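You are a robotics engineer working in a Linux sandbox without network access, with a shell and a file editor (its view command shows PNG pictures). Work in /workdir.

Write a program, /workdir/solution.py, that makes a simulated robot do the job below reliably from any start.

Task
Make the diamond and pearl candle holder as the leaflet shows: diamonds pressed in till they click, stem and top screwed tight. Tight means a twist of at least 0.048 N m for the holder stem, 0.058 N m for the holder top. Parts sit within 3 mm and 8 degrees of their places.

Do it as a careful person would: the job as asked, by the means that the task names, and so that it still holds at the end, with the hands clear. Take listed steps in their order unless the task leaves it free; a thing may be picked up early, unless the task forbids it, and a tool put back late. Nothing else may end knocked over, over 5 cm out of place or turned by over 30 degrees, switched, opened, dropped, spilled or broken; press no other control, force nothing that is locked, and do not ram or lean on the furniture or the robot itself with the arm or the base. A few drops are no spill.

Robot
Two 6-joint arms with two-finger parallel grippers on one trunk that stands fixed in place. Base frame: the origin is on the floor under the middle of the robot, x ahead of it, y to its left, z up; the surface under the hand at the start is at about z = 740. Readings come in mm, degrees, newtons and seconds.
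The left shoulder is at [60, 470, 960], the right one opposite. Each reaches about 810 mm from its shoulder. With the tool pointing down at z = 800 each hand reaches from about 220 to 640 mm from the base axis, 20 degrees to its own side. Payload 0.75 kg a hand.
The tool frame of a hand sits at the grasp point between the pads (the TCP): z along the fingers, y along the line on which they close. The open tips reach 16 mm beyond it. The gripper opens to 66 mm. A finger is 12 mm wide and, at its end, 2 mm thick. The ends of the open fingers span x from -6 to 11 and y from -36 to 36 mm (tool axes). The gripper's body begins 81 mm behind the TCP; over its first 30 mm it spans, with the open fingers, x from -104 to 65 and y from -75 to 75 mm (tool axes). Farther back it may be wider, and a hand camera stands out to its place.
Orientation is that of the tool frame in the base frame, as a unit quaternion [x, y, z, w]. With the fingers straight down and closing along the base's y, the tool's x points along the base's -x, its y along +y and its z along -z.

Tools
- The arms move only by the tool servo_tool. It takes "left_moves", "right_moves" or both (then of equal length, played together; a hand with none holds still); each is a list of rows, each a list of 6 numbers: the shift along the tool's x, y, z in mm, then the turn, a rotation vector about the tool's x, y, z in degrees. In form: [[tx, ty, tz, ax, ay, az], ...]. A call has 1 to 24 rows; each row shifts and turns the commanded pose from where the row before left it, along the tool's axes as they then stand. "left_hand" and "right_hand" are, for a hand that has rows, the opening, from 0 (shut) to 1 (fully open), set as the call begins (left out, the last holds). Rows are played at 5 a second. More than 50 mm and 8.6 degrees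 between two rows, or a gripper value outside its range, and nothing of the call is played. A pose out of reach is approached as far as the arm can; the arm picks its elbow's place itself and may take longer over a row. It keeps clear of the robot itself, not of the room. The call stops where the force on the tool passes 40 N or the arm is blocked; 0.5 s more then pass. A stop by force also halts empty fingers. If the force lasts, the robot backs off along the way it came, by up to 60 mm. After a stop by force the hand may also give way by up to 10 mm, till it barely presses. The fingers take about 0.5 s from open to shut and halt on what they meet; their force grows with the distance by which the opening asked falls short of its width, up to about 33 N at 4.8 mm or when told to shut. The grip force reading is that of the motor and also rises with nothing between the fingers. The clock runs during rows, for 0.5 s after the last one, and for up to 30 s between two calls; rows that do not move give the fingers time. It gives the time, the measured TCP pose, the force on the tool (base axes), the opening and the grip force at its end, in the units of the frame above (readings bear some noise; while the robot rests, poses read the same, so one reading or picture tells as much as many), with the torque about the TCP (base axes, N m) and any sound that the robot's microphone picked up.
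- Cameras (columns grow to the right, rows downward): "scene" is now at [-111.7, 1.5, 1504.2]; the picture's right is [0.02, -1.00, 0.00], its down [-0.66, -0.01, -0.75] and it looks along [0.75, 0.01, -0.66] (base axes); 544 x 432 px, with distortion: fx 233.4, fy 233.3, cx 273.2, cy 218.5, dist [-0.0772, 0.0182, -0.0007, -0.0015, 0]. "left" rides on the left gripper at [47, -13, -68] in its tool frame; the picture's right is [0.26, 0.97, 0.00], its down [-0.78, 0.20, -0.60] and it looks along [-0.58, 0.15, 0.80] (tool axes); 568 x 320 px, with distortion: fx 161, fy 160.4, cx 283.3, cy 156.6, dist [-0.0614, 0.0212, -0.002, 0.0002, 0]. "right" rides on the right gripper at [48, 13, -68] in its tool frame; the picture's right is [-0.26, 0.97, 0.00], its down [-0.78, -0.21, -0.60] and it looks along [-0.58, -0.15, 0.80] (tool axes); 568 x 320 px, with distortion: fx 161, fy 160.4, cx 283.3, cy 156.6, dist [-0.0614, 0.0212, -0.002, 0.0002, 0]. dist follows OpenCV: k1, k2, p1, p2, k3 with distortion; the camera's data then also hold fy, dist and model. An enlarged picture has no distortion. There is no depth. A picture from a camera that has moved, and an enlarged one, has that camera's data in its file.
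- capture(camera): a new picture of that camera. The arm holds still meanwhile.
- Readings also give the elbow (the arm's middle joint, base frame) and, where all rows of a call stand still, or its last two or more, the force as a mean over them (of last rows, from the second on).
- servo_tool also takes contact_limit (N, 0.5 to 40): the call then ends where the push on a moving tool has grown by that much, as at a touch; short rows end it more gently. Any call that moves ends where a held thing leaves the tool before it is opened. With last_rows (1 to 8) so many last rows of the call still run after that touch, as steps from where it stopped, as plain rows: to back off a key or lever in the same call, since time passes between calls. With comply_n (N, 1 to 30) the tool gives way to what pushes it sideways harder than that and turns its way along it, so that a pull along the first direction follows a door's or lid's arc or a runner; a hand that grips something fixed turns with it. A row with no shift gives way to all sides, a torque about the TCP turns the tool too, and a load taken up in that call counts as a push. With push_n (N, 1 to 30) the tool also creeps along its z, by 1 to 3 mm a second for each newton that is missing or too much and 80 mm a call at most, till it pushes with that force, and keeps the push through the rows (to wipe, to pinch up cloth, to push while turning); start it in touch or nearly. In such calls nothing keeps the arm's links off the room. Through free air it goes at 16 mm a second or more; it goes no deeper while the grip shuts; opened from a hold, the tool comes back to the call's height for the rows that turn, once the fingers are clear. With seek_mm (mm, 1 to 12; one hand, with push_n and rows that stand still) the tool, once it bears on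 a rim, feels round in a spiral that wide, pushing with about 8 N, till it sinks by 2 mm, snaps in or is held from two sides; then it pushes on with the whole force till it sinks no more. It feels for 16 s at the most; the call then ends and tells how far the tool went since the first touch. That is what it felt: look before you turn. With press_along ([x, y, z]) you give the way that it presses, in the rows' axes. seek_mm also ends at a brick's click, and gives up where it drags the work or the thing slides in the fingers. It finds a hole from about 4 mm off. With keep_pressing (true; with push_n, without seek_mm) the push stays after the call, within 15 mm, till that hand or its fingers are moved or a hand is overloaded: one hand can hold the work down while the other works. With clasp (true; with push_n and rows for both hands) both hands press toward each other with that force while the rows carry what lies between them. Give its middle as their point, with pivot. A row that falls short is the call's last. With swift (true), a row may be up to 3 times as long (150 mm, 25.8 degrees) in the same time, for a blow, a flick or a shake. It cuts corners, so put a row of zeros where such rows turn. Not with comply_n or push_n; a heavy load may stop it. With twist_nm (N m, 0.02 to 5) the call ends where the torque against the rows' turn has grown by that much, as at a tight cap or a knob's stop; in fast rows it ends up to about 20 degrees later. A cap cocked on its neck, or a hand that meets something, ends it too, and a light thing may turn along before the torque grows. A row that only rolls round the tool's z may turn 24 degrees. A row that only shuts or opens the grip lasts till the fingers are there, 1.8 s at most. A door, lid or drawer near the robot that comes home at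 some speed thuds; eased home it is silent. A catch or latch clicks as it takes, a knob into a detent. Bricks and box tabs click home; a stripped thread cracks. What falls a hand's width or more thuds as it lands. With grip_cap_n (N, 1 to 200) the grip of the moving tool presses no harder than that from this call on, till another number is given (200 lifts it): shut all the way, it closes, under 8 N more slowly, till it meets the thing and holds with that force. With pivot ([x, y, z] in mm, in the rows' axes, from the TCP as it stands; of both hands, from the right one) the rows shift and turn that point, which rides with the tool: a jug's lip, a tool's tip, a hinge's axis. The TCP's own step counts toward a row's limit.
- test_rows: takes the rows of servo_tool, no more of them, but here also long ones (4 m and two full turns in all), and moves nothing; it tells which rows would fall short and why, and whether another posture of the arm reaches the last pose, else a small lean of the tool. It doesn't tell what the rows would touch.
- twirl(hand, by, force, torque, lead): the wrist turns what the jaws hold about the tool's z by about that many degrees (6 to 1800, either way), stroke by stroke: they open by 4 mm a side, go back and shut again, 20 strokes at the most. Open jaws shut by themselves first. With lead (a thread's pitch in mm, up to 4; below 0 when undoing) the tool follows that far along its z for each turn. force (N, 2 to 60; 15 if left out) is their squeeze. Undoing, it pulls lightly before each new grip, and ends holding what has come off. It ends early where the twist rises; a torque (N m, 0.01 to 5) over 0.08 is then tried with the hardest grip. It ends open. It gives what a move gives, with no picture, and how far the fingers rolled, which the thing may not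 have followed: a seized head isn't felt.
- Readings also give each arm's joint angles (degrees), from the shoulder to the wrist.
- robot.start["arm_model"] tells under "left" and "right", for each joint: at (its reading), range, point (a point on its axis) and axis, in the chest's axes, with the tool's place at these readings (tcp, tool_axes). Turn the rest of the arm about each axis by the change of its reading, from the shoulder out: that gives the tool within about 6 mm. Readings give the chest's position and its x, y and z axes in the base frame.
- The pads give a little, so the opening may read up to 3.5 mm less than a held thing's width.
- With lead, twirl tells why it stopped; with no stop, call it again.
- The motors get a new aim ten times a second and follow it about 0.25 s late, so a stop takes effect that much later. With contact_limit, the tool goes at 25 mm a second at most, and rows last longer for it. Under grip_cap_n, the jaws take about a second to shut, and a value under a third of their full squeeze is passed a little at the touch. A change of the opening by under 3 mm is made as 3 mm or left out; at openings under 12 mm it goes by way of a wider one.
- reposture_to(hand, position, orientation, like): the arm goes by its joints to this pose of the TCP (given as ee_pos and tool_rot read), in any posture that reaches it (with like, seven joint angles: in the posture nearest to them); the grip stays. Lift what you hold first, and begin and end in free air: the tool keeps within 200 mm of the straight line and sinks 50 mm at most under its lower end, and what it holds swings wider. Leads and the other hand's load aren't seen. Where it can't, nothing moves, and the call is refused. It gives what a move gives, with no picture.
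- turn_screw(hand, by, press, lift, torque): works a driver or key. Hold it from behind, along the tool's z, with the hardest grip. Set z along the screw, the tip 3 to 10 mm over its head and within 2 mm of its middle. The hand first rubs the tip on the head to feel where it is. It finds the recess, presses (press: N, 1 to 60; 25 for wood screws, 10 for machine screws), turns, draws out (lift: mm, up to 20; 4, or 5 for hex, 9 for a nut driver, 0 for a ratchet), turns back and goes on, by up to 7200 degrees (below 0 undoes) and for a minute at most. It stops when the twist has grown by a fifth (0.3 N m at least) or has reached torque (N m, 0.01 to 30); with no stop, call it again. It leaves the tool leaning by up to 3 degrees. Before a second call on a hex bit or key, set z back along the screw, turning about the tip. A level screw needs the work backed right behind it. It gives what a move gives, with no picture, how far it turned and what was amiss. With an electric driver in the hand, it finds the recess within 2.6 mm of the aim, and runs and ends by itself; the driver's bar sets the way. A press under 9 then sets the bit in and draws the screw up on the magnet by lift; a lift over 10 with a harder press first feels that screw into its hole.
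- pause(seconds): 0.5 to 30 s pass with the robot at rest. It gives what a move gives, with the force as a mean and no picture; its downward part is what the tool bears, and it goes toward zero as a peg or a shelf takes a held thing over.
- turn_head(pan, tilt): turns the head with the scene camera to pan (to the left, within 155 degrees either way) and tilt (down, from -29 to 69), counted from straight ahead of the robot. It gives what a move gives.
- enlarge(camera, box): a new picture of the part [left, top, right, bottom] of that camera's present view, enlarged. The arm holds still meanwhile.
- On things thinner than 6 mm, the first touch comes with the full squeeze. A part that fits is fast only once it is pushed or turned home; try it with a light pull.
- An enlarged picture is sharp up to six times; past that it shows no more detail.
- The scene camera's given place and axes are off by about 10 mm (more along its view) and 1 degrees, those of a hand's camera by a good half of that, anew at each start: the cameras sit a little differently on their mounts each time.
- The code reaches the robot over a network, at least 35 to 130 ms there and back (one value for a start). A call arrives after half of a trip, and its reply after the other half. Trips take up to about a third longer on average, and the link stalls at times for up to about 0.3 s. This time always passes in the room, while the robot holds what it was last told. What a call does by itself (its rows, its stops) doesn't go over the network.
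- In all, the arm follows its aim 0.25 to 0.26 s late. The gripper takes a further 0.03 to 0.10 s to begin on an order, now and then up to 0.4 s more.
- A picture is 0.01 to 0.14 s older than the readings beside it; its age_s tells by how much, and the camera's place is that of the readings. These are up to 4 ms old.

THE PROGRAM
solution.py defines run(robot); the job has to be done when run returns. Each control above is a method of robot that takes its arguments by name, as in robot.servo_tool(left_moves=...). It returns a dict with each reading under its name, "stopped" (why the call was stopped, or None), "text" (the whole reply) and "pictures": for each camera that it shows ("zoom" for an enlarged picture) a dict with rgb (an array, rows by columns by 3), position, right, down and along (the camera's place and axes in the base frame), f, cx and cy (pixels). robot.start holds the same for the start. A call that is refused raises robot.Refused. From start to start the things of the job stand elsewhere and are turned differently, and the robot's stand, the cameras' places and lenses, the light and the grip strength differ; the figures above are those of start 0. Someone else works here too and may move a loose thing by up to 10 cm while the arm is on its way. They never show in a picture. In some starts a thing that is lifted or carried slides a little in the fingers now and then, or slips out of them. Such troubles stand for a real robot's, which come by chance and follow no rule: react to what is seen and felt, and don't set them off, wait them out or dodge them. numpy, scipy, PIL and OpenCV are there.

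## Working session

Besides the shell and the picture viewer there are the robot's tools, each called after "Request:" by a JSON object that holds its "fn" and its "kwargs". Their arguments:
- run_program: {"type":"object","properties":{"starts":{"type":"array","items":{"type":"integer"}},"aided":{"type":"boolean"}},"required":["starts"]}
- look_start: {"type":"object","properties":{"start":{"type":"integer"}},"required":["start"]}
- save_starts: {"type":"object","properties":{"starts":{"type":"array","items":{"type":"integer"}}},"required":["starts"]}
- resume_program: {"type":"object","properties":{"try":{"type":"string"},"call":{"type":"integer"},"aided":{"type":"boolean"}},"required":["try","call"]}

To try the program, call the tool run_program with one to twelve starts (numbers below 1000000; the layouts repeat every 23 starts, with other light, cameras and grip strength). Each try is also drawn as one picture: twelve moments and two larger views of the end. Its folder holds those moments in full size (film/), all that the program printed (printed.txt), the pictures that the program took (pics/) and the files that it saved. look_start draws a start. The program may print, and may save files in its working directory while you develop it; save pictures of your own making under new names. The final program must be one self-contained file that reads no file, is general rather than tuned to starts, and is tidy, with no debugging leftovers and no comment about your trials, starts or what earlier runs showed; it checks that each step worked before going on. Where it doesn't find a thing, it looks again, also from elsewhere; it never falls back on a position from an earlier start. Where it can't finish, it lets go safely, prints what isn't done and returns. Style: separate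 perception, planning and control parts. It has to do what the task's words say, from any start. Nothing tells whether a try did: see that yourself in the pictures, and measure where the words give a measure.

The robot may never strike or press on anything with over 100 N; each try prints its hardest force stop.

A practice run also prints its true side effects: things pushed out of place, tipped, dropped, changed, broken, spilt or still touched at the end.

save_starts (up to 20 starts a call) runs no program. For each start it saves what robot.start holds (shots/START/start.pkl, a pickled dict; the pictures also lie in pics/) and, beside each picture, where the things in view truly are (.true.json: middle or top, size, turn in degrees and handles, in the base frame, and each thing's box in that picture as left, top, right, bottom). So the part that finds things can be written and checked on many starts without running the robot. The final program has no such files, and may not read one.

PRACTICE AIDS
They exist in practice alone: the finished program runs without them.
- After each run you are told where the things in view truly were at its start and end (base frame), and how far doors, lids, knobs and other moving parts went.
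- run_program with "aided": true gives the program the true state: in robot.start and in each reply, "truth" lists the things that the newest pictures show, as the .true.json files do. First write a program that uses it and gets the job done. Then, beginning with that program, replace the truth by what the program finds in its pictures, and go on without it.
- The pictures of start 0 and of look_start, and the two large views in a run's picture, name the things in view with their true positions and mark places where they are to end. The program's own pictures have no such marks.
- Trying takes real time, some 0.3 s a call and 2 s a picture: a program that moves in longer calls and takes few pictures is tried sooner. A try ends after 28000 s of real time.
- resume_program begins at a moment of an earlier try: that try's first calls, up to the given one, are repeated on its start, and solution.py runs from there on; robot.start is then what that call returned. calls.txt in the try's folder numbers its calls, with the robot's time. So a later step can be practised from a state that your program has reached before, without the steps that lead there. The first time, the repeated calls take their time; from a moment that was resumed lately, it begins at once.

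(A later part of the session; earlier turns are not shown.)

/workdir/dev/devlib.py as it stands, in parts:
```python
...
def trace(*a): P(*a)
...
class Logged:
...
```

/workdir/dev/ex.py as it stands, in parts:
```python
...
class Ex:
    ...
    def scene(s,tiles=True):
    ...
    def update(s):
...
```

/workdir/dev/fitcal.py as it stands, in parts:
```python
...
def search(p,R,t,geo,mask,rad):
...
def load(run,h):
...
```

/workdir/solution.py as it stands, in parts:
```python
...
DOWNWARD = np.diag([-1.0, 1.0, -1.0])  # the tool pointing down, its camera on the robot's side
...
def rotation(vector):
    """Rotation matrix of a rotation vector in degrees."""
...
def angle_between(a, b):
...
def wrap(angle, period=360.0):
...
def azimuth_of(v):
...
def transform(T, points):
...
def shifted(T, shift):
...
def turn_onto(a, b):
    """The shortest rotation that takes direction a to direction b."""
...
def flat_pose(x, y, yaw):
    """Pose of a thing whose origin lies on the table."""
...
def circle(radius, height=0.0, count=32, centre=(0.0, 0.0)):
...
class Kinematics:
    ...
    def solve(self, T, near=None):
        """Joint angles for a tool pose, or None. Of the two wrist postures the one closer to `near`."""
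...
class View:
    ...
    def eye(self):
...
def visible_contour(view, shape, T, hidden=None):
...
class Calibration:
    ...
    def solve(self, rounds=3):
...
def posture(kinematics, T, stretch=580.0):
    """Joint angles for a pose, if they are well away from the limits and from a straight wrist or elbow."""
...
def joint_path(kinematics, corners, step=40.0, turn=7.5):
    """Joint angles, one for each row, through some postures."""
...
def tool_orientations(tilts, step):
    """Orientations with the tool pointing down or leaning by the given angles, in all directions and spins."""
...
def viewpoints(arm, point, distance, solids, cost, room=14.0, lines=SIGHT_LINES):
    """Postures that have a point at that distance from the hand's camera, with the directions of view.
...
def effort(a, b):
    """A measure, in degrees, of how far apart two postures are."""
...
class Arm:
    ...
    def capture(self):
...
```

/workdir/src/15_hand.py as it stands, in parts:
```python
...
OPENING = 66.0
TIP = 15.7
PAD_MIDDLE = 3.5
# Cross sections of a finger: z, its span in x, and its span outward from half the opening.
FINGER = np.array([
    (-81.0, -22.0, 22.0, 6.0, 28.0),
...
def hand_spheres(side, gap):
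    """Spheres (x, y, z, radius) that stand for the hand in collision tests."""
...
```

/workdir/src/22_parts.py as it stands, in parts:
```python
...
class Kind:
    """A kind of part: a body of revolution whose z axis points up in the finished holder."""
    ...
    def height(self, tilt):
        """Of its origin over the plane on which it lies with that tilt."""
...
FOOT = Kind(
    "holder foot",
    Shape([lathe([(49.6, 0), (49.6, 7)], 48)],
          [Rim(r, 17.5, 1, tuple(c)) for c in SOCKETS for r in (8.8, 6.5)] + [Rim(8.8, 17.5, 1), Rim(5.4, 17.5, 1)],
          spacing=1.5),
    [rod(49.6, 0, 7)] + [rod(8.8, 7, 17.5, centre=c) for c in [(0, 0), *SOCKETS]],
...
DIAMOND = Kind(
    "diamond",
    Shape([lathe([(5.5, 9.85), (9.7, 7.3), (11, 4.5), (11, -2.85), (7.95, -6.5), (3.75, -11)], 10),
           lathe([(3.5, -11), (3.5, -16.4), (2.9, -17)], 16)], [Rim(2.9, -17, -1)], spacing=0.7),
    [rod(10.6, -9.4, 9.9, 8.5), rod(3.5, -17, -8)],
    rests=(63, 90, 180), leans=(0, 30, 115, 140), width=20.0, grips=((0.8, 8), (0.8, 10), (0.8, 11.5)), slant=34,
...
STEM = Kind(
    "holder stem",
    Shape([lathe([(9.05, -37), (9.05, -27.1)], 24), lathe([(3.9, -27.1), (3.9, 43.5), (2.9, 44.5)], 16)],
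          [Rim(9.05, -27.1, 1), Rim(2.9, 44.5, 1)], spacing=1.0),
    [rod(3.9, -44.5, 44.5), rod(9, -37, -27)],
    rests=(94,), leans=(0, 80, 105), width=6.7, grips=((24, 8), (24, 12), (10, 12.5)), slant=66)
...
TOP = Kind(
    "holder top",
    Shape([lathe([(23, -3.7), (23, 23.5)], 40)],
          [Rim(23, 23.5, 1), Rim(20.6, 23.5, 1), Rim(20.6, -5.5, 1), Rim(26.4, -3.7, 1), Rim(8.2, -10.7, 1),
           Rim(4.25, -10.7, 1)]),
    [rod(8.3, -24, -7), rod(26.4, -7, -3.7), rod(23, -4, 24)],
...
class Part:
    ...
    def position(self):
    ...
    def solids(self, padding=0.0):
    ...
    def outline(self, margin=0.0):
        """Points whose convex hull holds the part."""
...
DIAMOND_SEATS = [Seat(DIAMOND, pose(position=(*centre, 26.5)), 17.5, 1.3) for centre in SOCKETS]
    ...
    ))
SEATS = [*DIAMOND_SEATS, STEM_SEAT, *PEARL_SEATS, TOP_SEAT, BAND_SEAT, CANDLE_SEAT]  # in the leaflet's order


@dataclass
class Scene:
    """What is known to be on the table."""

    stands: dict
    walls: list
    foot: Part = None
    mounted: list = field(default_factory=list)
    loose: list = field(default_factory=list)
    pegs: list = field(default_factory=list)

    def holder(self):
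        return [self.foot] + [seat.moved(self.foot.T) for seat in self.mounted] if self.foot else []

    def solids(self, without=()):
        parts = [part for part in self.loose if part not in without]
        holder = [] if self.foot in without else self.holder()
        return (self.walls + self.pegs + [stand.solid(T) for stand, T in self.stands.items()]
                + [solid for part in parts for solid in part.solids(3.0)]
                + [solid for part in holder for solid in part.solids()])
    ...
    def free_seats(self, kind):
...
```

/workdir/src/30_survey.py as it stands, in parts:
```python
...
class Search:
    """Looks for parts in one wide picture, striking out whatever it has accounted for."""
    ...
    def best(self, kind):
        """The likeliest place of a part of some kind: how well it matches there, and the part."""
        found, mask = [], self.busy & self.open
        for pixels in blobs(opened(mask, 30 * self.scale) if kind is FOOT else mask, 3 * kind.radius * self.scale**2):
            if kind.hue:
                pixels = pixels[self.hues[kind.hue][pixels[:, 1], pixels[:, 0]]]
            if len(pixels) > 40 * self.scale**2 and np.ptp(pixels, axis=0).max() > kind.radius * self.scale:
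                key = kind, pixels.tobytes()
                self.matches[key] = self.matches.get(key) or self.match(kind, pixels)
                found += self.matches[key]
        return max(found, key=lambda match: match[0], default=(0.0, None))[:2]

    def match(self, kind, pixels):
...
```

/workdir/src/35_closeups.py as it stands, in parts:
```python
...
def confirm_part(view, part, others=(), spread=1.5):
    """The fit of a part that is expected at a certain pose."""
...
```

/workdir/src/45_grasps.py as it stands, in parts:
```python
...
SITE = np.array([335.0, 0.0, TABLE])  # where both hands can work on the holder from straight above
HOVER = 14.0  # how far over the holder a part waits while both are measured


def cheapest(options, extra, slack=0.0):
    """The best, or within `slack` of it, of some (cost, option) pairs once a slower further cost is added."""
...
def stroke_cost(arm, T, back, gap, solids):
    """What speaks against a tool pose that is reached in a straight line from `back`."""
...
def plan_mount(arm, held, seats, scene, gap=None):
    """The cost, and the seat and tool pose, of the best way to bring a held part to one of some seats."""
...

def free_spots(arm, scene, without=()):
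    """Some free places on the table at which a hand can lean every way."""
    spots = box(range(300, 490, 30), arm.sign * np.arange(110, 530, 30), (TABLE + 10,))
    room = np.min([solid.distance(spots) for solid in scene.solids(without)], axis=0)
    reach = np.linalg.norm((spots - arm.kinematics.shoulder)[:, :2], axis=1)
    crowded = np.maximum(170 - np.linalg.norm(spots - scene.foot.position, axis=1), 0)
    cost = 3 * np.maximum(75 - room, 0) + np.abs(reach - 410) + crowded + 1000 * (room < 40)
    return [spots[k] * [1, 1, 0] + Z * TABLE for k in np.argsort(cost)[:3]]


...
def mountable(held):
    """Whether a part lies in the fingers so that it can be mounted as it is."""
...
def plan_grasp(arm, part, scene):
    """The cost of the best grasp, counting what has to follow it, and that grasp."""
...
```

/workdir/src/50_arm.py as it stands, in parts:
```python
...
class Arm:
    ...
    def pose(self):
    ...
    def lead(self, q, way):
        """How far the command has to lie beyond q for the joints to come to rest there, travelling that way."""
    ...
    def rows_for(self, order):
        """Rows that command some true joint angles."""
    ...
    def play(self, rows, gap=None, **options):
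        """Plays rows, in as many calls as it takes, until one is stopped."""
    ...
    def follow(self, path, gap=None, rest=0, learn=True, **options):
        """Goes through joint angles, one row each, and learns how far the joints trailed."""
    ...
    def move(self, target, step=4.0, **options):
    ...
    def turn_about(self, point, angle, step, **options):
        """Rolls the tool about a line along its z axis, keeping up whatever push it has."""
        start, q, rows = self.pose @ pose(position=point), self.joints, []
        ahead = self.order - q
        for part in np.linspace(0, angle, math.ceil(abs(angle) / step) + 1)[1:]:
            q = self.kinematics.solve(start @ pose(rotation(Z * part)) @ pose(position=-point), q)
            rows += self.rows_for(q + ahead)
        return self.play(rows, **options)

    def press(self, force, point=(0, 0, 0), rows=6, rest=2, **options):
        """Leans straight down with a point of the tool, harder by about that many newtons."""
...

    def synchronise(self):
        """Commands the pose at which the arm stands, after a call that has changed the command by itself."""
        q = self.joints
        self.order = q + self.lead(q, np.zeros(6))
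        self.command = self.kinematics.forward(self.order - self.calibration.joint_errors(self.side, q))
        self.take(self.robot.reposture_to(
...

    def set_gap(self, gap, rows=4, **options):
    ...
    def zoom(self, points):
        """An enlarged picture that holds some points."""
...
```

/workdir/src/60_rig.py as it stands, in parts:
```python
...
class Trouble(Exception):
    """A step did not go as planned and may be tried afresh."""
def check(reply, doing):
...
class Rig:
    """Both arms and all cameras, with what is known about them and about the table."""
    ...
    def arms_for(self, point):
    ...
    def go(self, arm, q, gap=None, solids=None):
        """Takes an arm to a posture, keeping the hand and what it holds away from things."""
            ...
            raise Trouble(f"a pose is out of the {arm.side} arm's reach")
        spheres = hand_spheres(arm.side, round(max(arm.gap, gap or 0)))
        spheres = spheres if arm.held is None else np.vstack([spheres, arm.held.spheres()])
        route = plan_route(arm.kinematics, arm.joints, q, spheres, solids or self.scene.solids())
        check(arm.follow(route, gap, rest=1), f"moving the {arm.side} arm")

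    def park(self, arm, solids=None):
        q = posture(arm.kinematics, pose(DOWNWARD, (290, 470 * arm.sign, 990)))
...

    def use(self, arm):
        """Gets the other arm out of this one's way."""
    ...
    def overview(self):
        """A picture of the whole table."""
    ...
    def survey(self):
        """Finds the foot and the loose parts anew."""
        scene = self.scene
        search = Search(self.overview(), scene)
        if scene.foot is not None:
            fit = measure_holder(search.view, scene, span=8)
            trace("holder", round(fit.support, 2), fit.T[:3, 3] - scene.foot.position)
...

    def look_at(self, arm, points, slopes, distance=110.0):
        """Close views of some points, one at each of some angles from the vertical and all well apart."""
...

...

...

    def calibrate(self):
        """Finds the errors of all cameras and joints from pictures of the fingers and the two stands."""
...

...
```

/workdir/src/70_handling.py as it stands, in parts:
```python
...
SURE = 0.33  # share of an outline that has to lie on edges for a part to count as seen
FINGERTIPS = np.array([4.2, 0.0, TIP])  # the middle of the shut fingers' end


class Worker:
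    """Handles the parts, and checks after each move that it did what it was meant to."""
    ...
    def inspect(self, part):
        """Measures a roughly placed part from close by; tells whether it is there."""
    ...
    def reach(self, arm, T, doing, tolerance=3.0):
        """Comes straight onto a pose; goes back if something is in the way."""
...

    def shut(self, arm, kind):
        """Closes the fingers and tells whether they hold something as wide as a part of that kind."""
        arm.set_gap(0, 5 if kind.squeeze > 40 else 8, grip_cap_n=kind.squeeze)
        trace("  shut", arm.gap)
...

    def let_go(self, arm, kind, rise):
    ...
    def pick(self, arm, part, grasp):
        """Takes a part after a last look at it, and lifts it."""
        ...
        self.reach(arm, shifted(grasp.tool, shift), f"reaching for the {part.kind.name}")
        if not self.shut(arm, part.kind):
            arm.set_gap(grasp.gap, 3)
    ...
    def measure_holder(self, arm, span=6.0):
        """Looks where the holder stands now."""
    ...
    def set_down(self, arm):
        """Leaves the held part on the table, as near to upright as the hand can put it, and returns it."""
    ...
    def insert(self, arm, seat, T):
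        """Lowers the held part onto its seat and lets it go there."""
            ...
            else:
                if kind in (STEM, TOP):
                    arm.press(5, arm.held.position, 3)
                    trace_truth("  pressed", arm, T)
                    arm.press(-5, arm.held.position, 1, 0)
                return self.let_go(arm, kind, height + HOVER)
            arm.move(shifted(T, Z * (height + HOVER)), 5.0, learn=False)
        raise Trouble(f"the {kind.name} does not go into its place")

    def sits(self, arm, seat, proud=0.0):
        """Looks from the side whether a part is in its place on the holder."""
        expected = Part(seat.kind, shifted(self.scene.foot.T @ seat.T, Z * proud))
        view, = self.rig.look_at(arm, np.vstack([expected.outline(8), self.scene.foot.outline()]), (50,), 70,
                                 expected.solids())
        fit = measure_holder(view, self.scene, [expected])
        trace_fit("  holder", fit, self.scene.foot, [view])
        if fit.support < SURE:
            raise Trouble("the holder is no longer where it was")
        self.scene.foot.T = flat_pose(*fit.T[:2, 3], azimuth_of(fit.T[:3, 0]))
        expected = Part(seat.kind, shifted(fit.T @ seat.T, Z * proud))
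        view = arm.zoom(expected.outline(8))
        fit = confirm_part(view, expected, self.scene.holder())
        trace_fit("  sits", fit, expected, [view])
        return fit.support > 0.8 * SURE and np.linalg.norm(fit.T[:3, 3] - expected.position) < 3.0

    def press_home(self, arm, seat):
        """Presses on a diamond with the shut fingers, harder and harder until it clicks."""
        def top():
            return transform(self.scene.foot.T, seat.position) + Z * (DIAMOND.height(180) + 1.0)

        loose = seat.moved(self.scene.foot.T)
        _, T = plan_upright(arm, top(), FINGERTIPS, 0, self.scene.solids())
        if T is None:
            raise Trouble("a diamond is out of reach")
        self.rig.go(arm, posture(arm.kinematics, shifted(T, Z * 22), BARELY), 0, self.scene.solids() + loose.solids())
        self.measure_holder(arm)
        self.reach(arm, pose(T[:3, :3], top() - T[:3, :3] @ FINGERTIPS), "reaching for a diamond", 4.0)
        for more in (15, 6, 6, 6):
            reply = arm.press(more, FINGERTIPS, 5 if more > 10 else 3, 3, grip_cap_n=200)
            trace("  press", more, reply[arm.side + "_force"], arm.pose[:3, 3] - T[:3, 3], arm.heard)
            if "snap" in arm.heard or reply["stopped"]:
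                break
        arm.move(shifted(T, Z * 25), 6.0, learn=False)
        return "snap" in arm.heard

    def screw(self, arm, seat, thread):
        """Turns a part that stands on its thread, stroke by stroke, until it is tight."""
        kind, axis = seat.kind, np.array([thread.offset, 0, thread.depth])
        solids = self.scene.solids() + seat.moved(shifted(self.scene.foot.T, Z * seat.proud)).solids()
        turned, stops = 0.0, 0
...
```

```bash
cd /workdir; python3 - <<'E'
p='src/22_parts.py'; s=open(p).read()
s=s.replace('''SEATS = [*DIAMOND_SEATS, STEM_SEAT, *PEARL_SEATS, TOP_SEAT, BAND_SEAT, CANDLE_SEAT]  # in the leaflet's order
''','''SEATS = [*DIAMOND_SEATS, STEM_SEAT, *PEARL_SEATS, TOP_SEAT, BAND_SEAT, CANDLE_SEAT]  # in the leaflet's order


@dataclass
class Thread:
    """How a part is screwed on."""

    grip: np.ndarray  # where its origin lies in the tool's frame
    gap: float  # the opening between strokes
    squeeze: float
    push: float  # keeps the foot from turning along
    seated: float  # the twist, in N m, that shows that it has run home
    tight: float  # the twist with which it is then tightened
    extra: float  # degrees of a last turn, for good measure


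THREADS = {
    STEM: Thread(np.array([PAD_MIDDLE, 0, 21]), 26, 200, 12, 0.05, 0.06, 25),
    TOP: Thread(np.array([0.0, 0, 21]), 60, 20, 10, 0.05, 0.09, 6),
}
PITCH = 1.25
''')
s=s.replace('''    pegs: list = field(default_factory=list)
''','''    pegs: list = field(default_factory=list)
    dismissed: list = field(default_factory=list)  # parts that a closer look did not bear out
''')
open(p,'w').write(s)

p='src/30_survey.py'; s=open(p).read()
s=s.replace('''        return max(found, key=lambda match: match[0], default=(0.0, None))[:2]
''','''        found = [match for match in found if not any(
            other.kind is kind and np.linalg.norm(other.position - match[1].position) < 12 for other in self.scene.dismissed)]
        return max(found, key=lambda match: match[0], default=(0.0, None))[:2]
''')
open(p,'w').write(s)

p='src/45_grasps.py'; s=open(p).read()
s=s.replace('''def free_spots(''','''def upright_over(tool, held, position):
    """The nearest tool pose that has a held part upright at some place."""
    R = turn_onto(tool[:3, :3] @ held.axis, Z) @ tool[:3, :3]
    return pose(R, position - R @ held.position)


def plan_press(arm, point, solids):
    """The cost and tool pose of the best way to set the shut fingers' end on a point."""
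    options = [(tilt, pose(R, point - R @ FINGERTIPS)) for tilt in (0, 10, 20) for R in tool_orientations((tilt,), 20)]
    return cheapest(options, lambda T: stroke_cost(arm, shifted(T, Z * 4), Z * 18, 0, solids), 10)


def wound_back(arm, position, local):
    """The upright tool pose, its wrist wound back for a stroke, that has a point of the tool at some place."""
    q = arm.kinematics.solve(pose(DOWNWARD, position - DOWNWARD @ local))
    R = DOWNWARD @ rotation(Z * (0 if q is None else -STROKE / 2 - q[5] * arm.kinematics.signs[5]))
    return pose(R, position - R @ local)


def free_spots(''')
s=s.replace('''HOVER = 14.0  # how far over the holder a part waits while both are measured
''','''HOVER = 14.0  # how far over the holder a part waits while both are measured
STROKE = 310.0  # degrees that the wrist turns a screwed part at a time
''')
open(p,'w').write(s)

p='src/15_hand.py'; s=open(p).read()
s=s.replace('''PAD_MIDDLE = 3.5
''','''PAD_MIDDLE = 3.5
FINGERTIPS = np.array([4.2, 0.0, TIP])  # the middle of the shut fingers' end
''')
open(p,'w').write(s)

p='src/50_arm.py'; s=open(p).read()
s=s.replace('''    def synchronise(self):''','''    def ease(self):
        """Stops leaning on anything."""
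        if self.command is None:
            self.synchronise()
        else:
            self.play(self.rows_for(self.joints + self.lead(self.joints, np.zeros(6))))

    def synchronise(self):''')
s=s.replace('''        """Rolls the tool about a line along its z axis, keeping up whatever push it has."""
        start, q, rows = self.pose @ pose(position=point), self.joints, []''','''        """Rolls the tool about a line along its z axis, keeping up its push. Returns the reply and the turn made."""
        start, q, rows = self.pose @ pose(position=point), self.joints, []''')
s=s.replace('''            rows += self.rows_for(q + ahead)
        return self.play(rows, **options)
''','''            rows += self.rows_for(q + ahead)
        before = self.read_joints[5]
        return self.play(rows, **options), abs(self.read_joints[5] - before)
''')
open(p,'w').write(s)

p='src/60_rig.py'; s=open(p).read()
s=s.replace('''        spheres = hand_spheres(arm.side, round(max(arm.gap, gap or 0)))
''','''        narrows = gap is not None and gap < arm.gap
        spheres = hand_spheres(arm.side, round(gap if narrows else arm.gap))
''')
s=s.replace('''        check(arm.follow(route, gap, rest=1), f"moving the {arm.side} arm")
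''','''        check(arm.follow(route, gap if narrows else None, rest=1), f"moving the {arm.side} arm")
        if gap is not None and abs(gap - arm.gap) > 2:
            arm.set_gap(gap, 2)
''')
a=s.index('    def look_at('); b=s.index('    def calibrate(')
s=s[:a]+'''    def face(self, arm, points, slope, distance=110.0, avoid=()):
        """Aims the hand's camera at some points, at that angle from the vertical, and returns the direction."""
        middle, now = (points.min(0) + points.max(0)) / 2, arm.joints
        distance += np.linalg.norm(points - middle, axis=1).max() * 0.8

        def cost(q, direction):
            apart = min((angle_between(direction, other) for other in avoid), default=45)
            return 0.1 * effort(q, now) + abs(angle_between(direction, -Z) - slope) + 2 * max(45 - apart, 0)

        for farther in (0, 50, 110):
            for q, direction in viewpoints(arm, middle, distance + farther, self.scene.solids(), cost):
                self.go(arm, q, OPENING)
                return direction
        raise Trouble(f"the {arm.side} hand cannot get a close view")

    def look_at(self, arm, points, slopes):
        """Close views of some points, one at each of some angles from the vertical and all well apart."""
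        views, directions = [], []
        for slope in slopes:
            directions.append(self.face(arm, points, slope, avoid=directions))
            views.append(arm.zoom(points))
        return views

'''+s[b:]
s=s.replace('''        search = Search(self.overview(), scene)
''','''        search = Search(self.overview(), scene)
        trace_view(search.view)
''')
open(p,'w').write(s)

p='src/70_handling.py'; s=open(p).read()
s=s.replace("FINGERTIPS = np.array([4.2, 0.0, TIP])  # the middle of the shut fingers' end\n","")
s=s.replace('''                    arm.press(-5, arm.held.position, 1, 0)
                return self.let_go(arm, kind, height + HOVER)
''','''                    arm.ease()
                self.scene.mounted.append(seat)
                return self.let_go(arm, kind, height + HOVER)
''').replace("if kind in (STEM, TOP):","if kind in THREADS:")
s=s[:s.index('    def sits(')]+'''    def sits(self, arm, seat, proud=0.0):
        """Looks from the side whether a part is in its place on the holder."""
        self.rig.face(arm, np.vstack([part.outline() for part in self.scene.holder()]), 50, 80)
        self.measure_holder(arm)
        *others, expected = self.scene.holder()
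        expected.T = shifted(expected.T, Z * proud)
        view = arm.zoom(expected.outline(8))
        fit = confirm_part(view, expected, others)
        trace_fit("  sits", fit, expected, [view])
        return fit.support > 0.8 * SURE and np.linalg.norm(fit.T[:3, 3] - expected.position) < 3.0

    def press_home(self, arm, seat):
        """Presses on a diamond with the shut fingers, harder and harder; tells whether it has clicked."""
        top = seat.position + Z * (DIAMOND.height(180) + 1.0)
        _, T = plan_press(arm, transform(self.scene.foot.T, top), self.scene.solids())
        if T is None:
            raise Trouble("a diamond is out of reach")
        self.rig.go(arm, posture(arm.kinematics, shifted(T, Z * 22), BARELY), 0)
        self.measure_holder(arm)
        T[:3, 3] = transform(self.scene.foot.T, top) - T[:3, :3] @ FINGERTIPS
        self.reach(arm, T, "reaching for a diamond", 4.0)
        arm.heard = ""
        for more, rows in ((15, 5), (6, 3), (6, 3), (6, 3)):
            reply = arm.press(more, FINGERTIPS, rows, 3)
            trace("  press", more, reply[arm.side + "_force"], arm.pose[:3, 3] - T[:3, 3], arm.heard)
            if "snap" in arm.heard or reply["stopped"]:
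                break
        arm.move(shifted(T, Z * 25), 6.0, learn=False)
        return "snap" in arm.heard

    def screw(self, arm, seat):
        """Turns a part that stands on its thread, stroke by stroke, until the twist tells twice that it is tight."""
        kind, thread, turned, stops = seat.kind, THREADS[seat.kind], 0.0, 0
        clear = kind.height(180) - thread.grip[2] + TIP + 12

        def grip_pose(above=0.0):
            proud = max(seat.proud - PITCH * turned / 360, 0)
            return wound_back(arm, transform(self.scene.foot.T, seat.position) + Z * (proud + above), thread.grip)

        self.rig.go(arm, posture(arm.kinematics, grip_pose(clear), BARELY), thread.gap)
        while stops < 2:
            self.measure_holder(arm)
            self.reach(arm, grip_pose(), f"reaching for the {kind.name}", 4.0)
            gripped = self.shut(arm, kind, thread.squeeze)
            if gripped:
                arm.press(thread.push, thread.grip, 2, 1)
                step, twist = (2.5, thread.tight) if stops else (7.5, thread.seated)
                reply, stroke = arm.turn_about(thread.grip, STROKE, step, twist_nm=twist)
                turned += stroke
                stops = 0 if "torque" not in (reply["stopped"] or "") else 2 if stops and stroke < 45 else 1
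                trace_turn(f"  stroke {stroke:.0f} {turned:.0f} {stops}", arm, reply)
                if stops == 2:
                    arm.press(thread.push, thread.grip, 2, 1)
                    trace_turn("  extra", arm, arm.turn_about(thread.grip, thread.extra, 2.5)[0])
                arm.ease()
                self.scene.foot.T[:2, 3] = transform(arm.pose, thread.grip)[:2]
            arm.set_gap(thread.gap, 3)
            going_on = gripped and stops < 2 and turned < 6 * 360
            check(arm.move(shifted(arm.pose, Z * (14 if going_on else clear)), 7.0), f"leaving the {kind.name}")
            if going_on:
                self.rig.swing(arm, posture(arm.kinematics, grip_pose(14), BARELY))
            elif stops < 2:
                raise Trouble(f"the {kind.name} does not get tight")


'''
s=s.replace('''    def shut(self, arm, kind):
        """Closes the fingers and tells whether they hold something as wide as a part of that kind."""
        arm.set_gap(0, 5 if kind.squeeze > 40 else 8, grip_cap_n=kind.squeeze)''','''    def shut(self, arm, kind, squeeze):
        """Closes the fingers and tells whether they hold something as wide as a part of that kind."""
        arm.set_gap(0, 5 if squeeze > 40 else 8, grip_cap_n=squeeze)''')
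s=s.replace("if not self.shut(arm, part.kind):","if not self.shut(arm, part.kind, part.kind.squeeze):")
open(p,'w').write(s)

p='src/60_rig.py'; s=open(p).read()
s=s.replace('''    def park(self''','''    def swing(self, arm, q):
        """Takes an arm to a posture the direct way."""
        if q is None:
            raise Trouble(f"a pose is out of the {arm.side} arm's reach")
        check(arm.follow(joint_path(arm.kinematics, [arm.joints, q]), rest=1), f"turning the {arm.side} wrist")

    def park(self''')
open(p,'w').write(s)
E
cat > src/90_job.py <<'E'
# ======================================================================================
# The job
# ======================================================================================

ATTEMPTS = 8


class Job:
    """Works through the leaflet's steps, and starts a step afresh when something goes wrong in it."""

    def __init__(self, robot):
        self.robot, self.rig = robot, Rig(robot)
        self.worker, self.scene = Worker(self.rig), self.rig.scene
        self.pending = None  # the seat of a part that has been put in but is not yet checked and fast
        self.steps = [None] + [seat.kind for seat in SEATS]

    def run(self):
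        while self.steps:
            trace_step(self)
            for _ in range(ATTEMPTS):
                try:
                    self.rig.calibrate() if self.steps[0] is None else self.mount(self.steps[0])
                    break
                except (Trouble, self.robot.Refused) as trouble:
                    print("Trying again:", trouble)
                    trace("TROUBLE", trouble)
                    self.recover()
            else:
                print("Not done:", ", ".join(kind.name for kind in self.steps if kind))
                break
            del self.steps[0]
        self.recover()

    def recover(self):
        """Gets both hands empty and out of the way."""
        for arm in self.rig.arms:
            try:
                if arm.held is not None and abs(arm.gap - arm.held.kind.width) < 4.5:
                    self.worker.set_down(arm)
                arm.held = None
                self.rig.park(arm)
            except (Trouble, self.robot.Refused) as trouble:
                print("While clearing the hands:", trouble)
                trace("TROUBLE 2", trouble)

    def mount(self, kind):
        """One step of the leaflet."""
        self.rig.survey()
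        if self.pending is None:
            self.bring_holder()
            self.pending = self.put_in(kind)
        seat, arm = self.pending, self.rig.use(self.arm_for(self.pending))
        if not self.worker.sits(arm, seat, seat.proud if kind in THREADS else 0):
            self.scene.mounted.remove(seat)
            self.pending = None
            raise Trouble(f"the {kind.name} is not in its place")
        if kind is DIAMOND and not self.worker.press_home(arm, seat):
            raise Trouble("a diamond has not clicked")
        if kind in THREADS:
            self.worker.screw(arm, seat)
            if not self.worker.sits(arm, seat):
                raise Trouble(f"the {kind.name} is not fully screwed down")
        self.pending = None

    def arm_for(self, seat):
        """Of the arms that reach a seat well, the one that is nearer to it now."""
        place = transform(self.scene.foot.T, seat.position)
        return min(self.rig.arms, key=lambda arm: np.linalg.norm(arm.pose[:3, 3] - place)
                   + 30 * max(np.linalg.norm((place - arm.kinematics.shoulder)[:2]) - 570, 0))

    def bring_holder(self):
        """Moves the foot to where both hands reach it."""
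        foot = self.scene.foot
        if np.linalg.norm(foot.position - SITE) > 45 and not self.scene.mounted:
            if not self.worker.inspect(foot):
                raise Trouble("the foot is not where it seemed to be")
            foot.T = flat_pose(*foot.position[:2], azimuth_of(foot.T[:3, 0]))
            arm = self.take(foot)
            if arm is None:
                raise Trouble("there is no way to take the foot")
            self.worker.set_down(arm)
            self.worker.measure_holder(arm)

    def take(self, part):
        """Picks up a part with the arm that does so best, and returns that arm; None if neither can."""
        for arm in self.rig.arms_for(part.position):
            cost, grasp = plan_grasp(arm, part, self.scene)
            trace("grasp", arm.side, cost, grasp and (angle_between(grasp.tool[:3, 2], -Z), angle_between(grasp.held.axis, -Z), grasp.held.position))
            if grasp is not None:
                self.worker.pick(arm, part, grasp)
                return arm
        return None

    def fetch(self, kind):
        """Picks up the nearest loose part of some kind and returns the arm that holds it."""
        for part in sorted(self.scene.loose, key=lambda part: part.position[0]):
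            if part.kind is kind:
                if not self.worker.inspect(part):
                    self.scene.loose.remove(part)
                    self.scene.dismissed.append(part)
                elif part.kind is kind and (arm := self.take(part)):
                    return arm
        raise Trouble(f"no {kind.name} is to be had")

    def put_in(self, kind):
        """Brings a part to its seat, turning it upright on the table first if need be, and returns the seat."""
        arm, seats = self.fetch(kind), self.scene.free_seats(kind)[:None if kind is DIAMOND else 1]
        for _ in range(5):
            way = plan_mount(arm, arm.held, seats, self.scene)[1] if mountable(arm.held) else None
            if way is not None:
                self.worker.insert(arm, *way)
                return way[0]
            part = self.worker.set_down(arm)
            arm = self.worker.inspect(part) and self.take(part)
            if not arm:
                break
        raise Trouble(f"the {kind.name} could not be turned upright")


def run(robot):
    Job(robot).run()
E
cat > dev/devrun.py <<'E'


# ---------------- development wrapper
import os as _os, io as _io, traceback as _tb
_R=None; _n=[0]; _t0=_time.process_time(); _w0=_time.time()
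def P(*a):
    global _out
    if _out is None: _out=open('o.txt','w')
    print('[%d]'%(_R.n+_R.base) if _R else '',*a,file=_out,flush=True)
_NAMES={'holder foot':'holder foot','white pearl':'large white pearl','pink pearl':'large pink pearl','pearl band':'pearl band','candle':'votive candle','diamond':'large diamond','holder stem':'holder stem','holder top':'holder top'}
_OFF={'holder foot':-9,'diamond':3.6,'candle':-7.6}
def _truth(part,T):
    c=T[:3,3]-T[:3,2]*_OFF.get(part.kind.name,0); o=[t for t in _R.fresh or [] if t['name']==_NAMES[part.kind.name]]
    if not o: return ''
    t=min(o,key=lambda t:np.linalg.norm(np.array(t['centre'])-c))
    return 'err %s truetilt %s'%((c-np.array(t['centre'])).round(1),t['tilt'])+(' yawerr %.0f'%wrap(azimuth_of(T[:3,0])-t['yaw'],60) if part.kind is FOOT else '')
def _draw(name,views,shape,T,T0=None):
    ims=[]
    for v in views:
        im=cv2.resize(v.rgb[...,::-1],None,fx=1,fy=1)
        for U,c in((T0,(0,0,255)),(T,(0,255,0))):
            if U is None: continue
            for u in visible_contour(v,shape,U).pixels[::2]: cv2.circle(im,tuple(np.rint(u*16).astype(int)),10,c,-1,cv2.LINE_AA,4)
        ims.append(im)
    _os.makedirs('fits',exist_ok=True); cv2.imwrite('fits/%04d_%s.jpg'%(_R.n+_R.base,name.split()[0]),np.hstack(ims))
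def trace_fit(name,fit,part,views,frame=np.eye(4)):
    T=frame@fit.T
    P(name,'sup %.2f n %d'%(fit.support,fit.count),'at',T[:3,3].round(1),'tilt %.0f'%angle_between(T[:3,2],Z),'moved',(fit.T[:3,3]-part.position).round(1),'%.0f deg'%angle_between(fit.T[:3,2],part.axis),_truth(part,T))
    _draw(name,views,part.kind.shape,T)
    _os.makedirs('cases',exist_ok=True)
    _dump((name,fit,Part(part.kind,part.T.copy()),views,_J.scene,_R.fresh,[a.held for a in _J.rig.arms]),'cases/%04d_%s.pkl'%(_R.n+_R.base,name.split()[0]),True)
def trace_view(v):
    _os.makedirs('fits',exist_ok=True); cv2.imwrite('fits/%04d_map.jpg'%(_R.n+_R.base),v.rgb[...,::-1])
    _os.makedirs('cases',exist_ok=True); _dump((v,_J.scene,_R.whole),'cases/%04d_map.pkl'%(_R.n+_R.base),True)
def trace_truth(name,arm,T):
    P(name,'miss',(arm.pose[:3,3]-T[:3,3]).round(1),'F',_R.readings[arm.side+'_force'],'gap',arm.gap,_R.readings['stopped'] or '')
def trace_turn(name,arm,reply):
    extra=''
    if _R.truth is not None:
        _R.capture(camera='scene'); t={u['name']:u for u in _R.fresh}; f=t.get('holder foot')
        extra=' '.join('%s %s yaw %.0f t%s'%(k[7:],t[k]['centre'],wrap(t[k]['yaw']-(f['yaw'] if f and k!='holder foot' else 0)),t[k]['tilt']) for k in('holder foot','holder stem','holder top') if k in t and t[k]['centre'][0]<430)
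    P(name,arm.pose[:3,3].round(1),'F',reply[arm.side+'_force'],'Mz',reply[arm.side+'_wrist_torque'][2],'gap',arm.gap,(reply['stopped'] or '')[:60],extra)
def _singletons():
    d={('g',k):v for k,v in globals().items() if isinstance(v,(type,Kind,Stand))and getattr(v,'__module__',None)==Kind.__module__}
    d.update({('seat',i):s for i,s in enumerate(SEATS)}); d['robot']=_R; return d
class _Pk(_pickle.Pickler):
    def persistent_id(s,o): return s.ids.get(id(o))
    def reducer_override(s,o):
        if isinstance(o,View):
            st={k:v for k,v in o.__dict__.items() if k not in('gray','gradient','grain','sharpness')}
            st['rgb']=None if not s.rgb else ('png',cv2.imencode('.png',o.rgb)[1].tobytes()); return (object.__new__,(View,),st)
        return NotImplemented
class _Un(_pickle.Unpickler):
    def persistent_load(s,k): return _singletons()[k]
def _dump(o,f,rgb=False):
    with open(f,'wb') as h: p=_Pk(h); p.ids={id(v):k for k,v in _singletons().items()}; p.rgb=rgb; p.dump(o)
def trace_step(job):
    k=len(job.steps); P('=== STEP',14-k,job.steps[0] and job.steps[0].name,'t %.0f cpu %.0f wall %.0f'%(_R.time,_time.process_time()-_t0,_time.time()-_w0))
    _dump((job,_R.n+_R.base,_R.readings),'step%02d.pkl'%(14-k))
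class Logged2(Logged):
    base=0; fresh=None; whole=None
    def __getattr__(s,name):
        call=Logged.__getattr__(s,name)
        def f(**kw):
            r=call(**kw)
            if name in('capture','enlarge'): s.fresh=r.get('truth')
            else: s.readings=r
            if name=='capture': s.whole=r.get('truth')
            return r
        return f
_run=run
def run(robot):
    global _R,_J
    _R=Logged2(robot); _R.readings=robot.start
    if RESUME and robot.start.get('time',1)>0:
        _J,_R.base,_=_Un(open('/workdir/runs/'+RESUME,'rb')).load()
    else: _J=Job(_R)
    try: _J.run()
    except Exception: P(_tb.format_exc()); raise
    P('END t %.0f cpu %.0f wall %.0f'%(_R.time,_time.process_time()-_t0,_time.time()-_w0),'left',len(_J.steps))
E
cat > dev/build.sh <<'E'
#!/bin/bash
# dev build: dev/build.sh [RUN/stepNN.pkl]
cd /workdir; { cat src/*.py dev/devlib.py dev/devrun.py; echo "RESUME='$1'"; [ -n "$2" ] && cat $2; } > solution.py; python3 -m py_compile solution.py; python3 -m pyflakes solution.py 2>/dev/null | grep -v "redefinition\|imported but"
E
chmod +x dev/build.sh; dev/build.sh
```

```text
(no output)
```

Request:
{"fn": "run_program", "kwargs": {"starts": [3], "aided": true}}

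```text
start 3: the program ran to its end; ended at 720 s after 464 calls; force stops 1, the hardest at 40 N; side effects: none; picture: runs/029_start3/film.png
truly, at the start (base frame, mm): holder foot middle [469.0, -4.0, 749.0], turned -172.0 degrees; large white pearl middle [493.0, -123.0, 762.0], turned -108.0 degrees; large pink pearl middle [587.0, -206.0, 762.0], turned -138.0 degrees; large white pearl middle [483.0, -356.0, 750.0], turned 44.0 degrees; pearl band middle [584.0, -313.0, 755.0], turned 134.0 degrees; votive candle middle [506.0, -267.0, 779.0], turned 104.0 degrees; large diamond middle [599.0, 356.0, 749.0], turned -87.0 degrees; large diamond middle [465.0, 220.0, 761.0], turned -90.0 degrees; large diamond middle [465.0, 168.0, 761.0], turned -90.0 degrees; large diamond middle [457.0, 335.0, 749.0], turned 53.0 degrees; large diamond middle [626.0, 168.0, 753.0], turned -34.0 degrees; large diamond middle [515.0, 168.0, 761.0], turned -90.0 degrees; holder stem middle [575.0, 220.0, 793.0], turned -90.0 degrees; holder top middle [520.0, 107.0, 764.0], turned -113.0 degrees; pearl stand middle [535.0, -203.0, 750.0], turned -85.0 degrees; diamond stand middle [520.0, 220.0, 747.0], turned -90.0 degrees
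truly, at the end (base frame, mm): holder foot middle [335.0, 1.0, 749.0], turned -163.0 degrees; large white pearl middle [493.0, -123.0, 762.0], turned -108.0 degrees; large pink pearl middle [587.0, -206.0, 762.0], turned -138.0 degrees; large white pearl middle [483.0, -356.0, 750.0], turned 44.0 degrees; pearl band middle [584.0, -313.0, 755.0], turned 134.0 degrees; votive candle middle [506.0, -267.0, 779.0], turned 104.0 degrees; large diamond middle [305.0, -8.0, 763.0], turned -137.0 degrees; large diamond middle [341.0, 31.0, 763.0], turned 18.0 degrees; large diamond middle [328.0, -29.0, 763.0], turned -96.0 degrees; large diamond middle [357.0, -20.0, 763.0], turned -2.0 degrees; large diamond middle [626.0, 168.0, 753.0], turned -34.0 degrees; large diamond middle [364.0, 10.0, 763.0], turned -126.0 degrees; holder stem middle [576.0, 220.0, 793.0], turned -90.0 degrees; holder top middle [520.0, 107.0, 764.0], turned -113.0 degrees; diamond stand middle [521.0, 221.0, 747.0], turned -90.0 degrees; pearl stand middle [535.0, -203.0, 750.0], turned -85.0 degrees
Trying again: moving the right arm: stopped in row 2 (right hand): the force on the tool passed its limit at 40 N (the readings are from after the stop); the commanded pose is now the measured one
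Trying again: the diamond does not go into its place
While clearing the hands: there is no way to put the diamond down
Trying again: no diamond is to be had
Trying again: no diamond is to be had
Trying again: no diamond is to be had
Trying again: no diamond is to be had
Trying again: no diamond is to be had
Trying again: no diamond is to be had
Trying again: no diamond is to be had
Trying again: no diamond is to be had
Not done: diamond, holder stem, white pearl, pink pearl, white pearl, holder top, pearl band, candle
```

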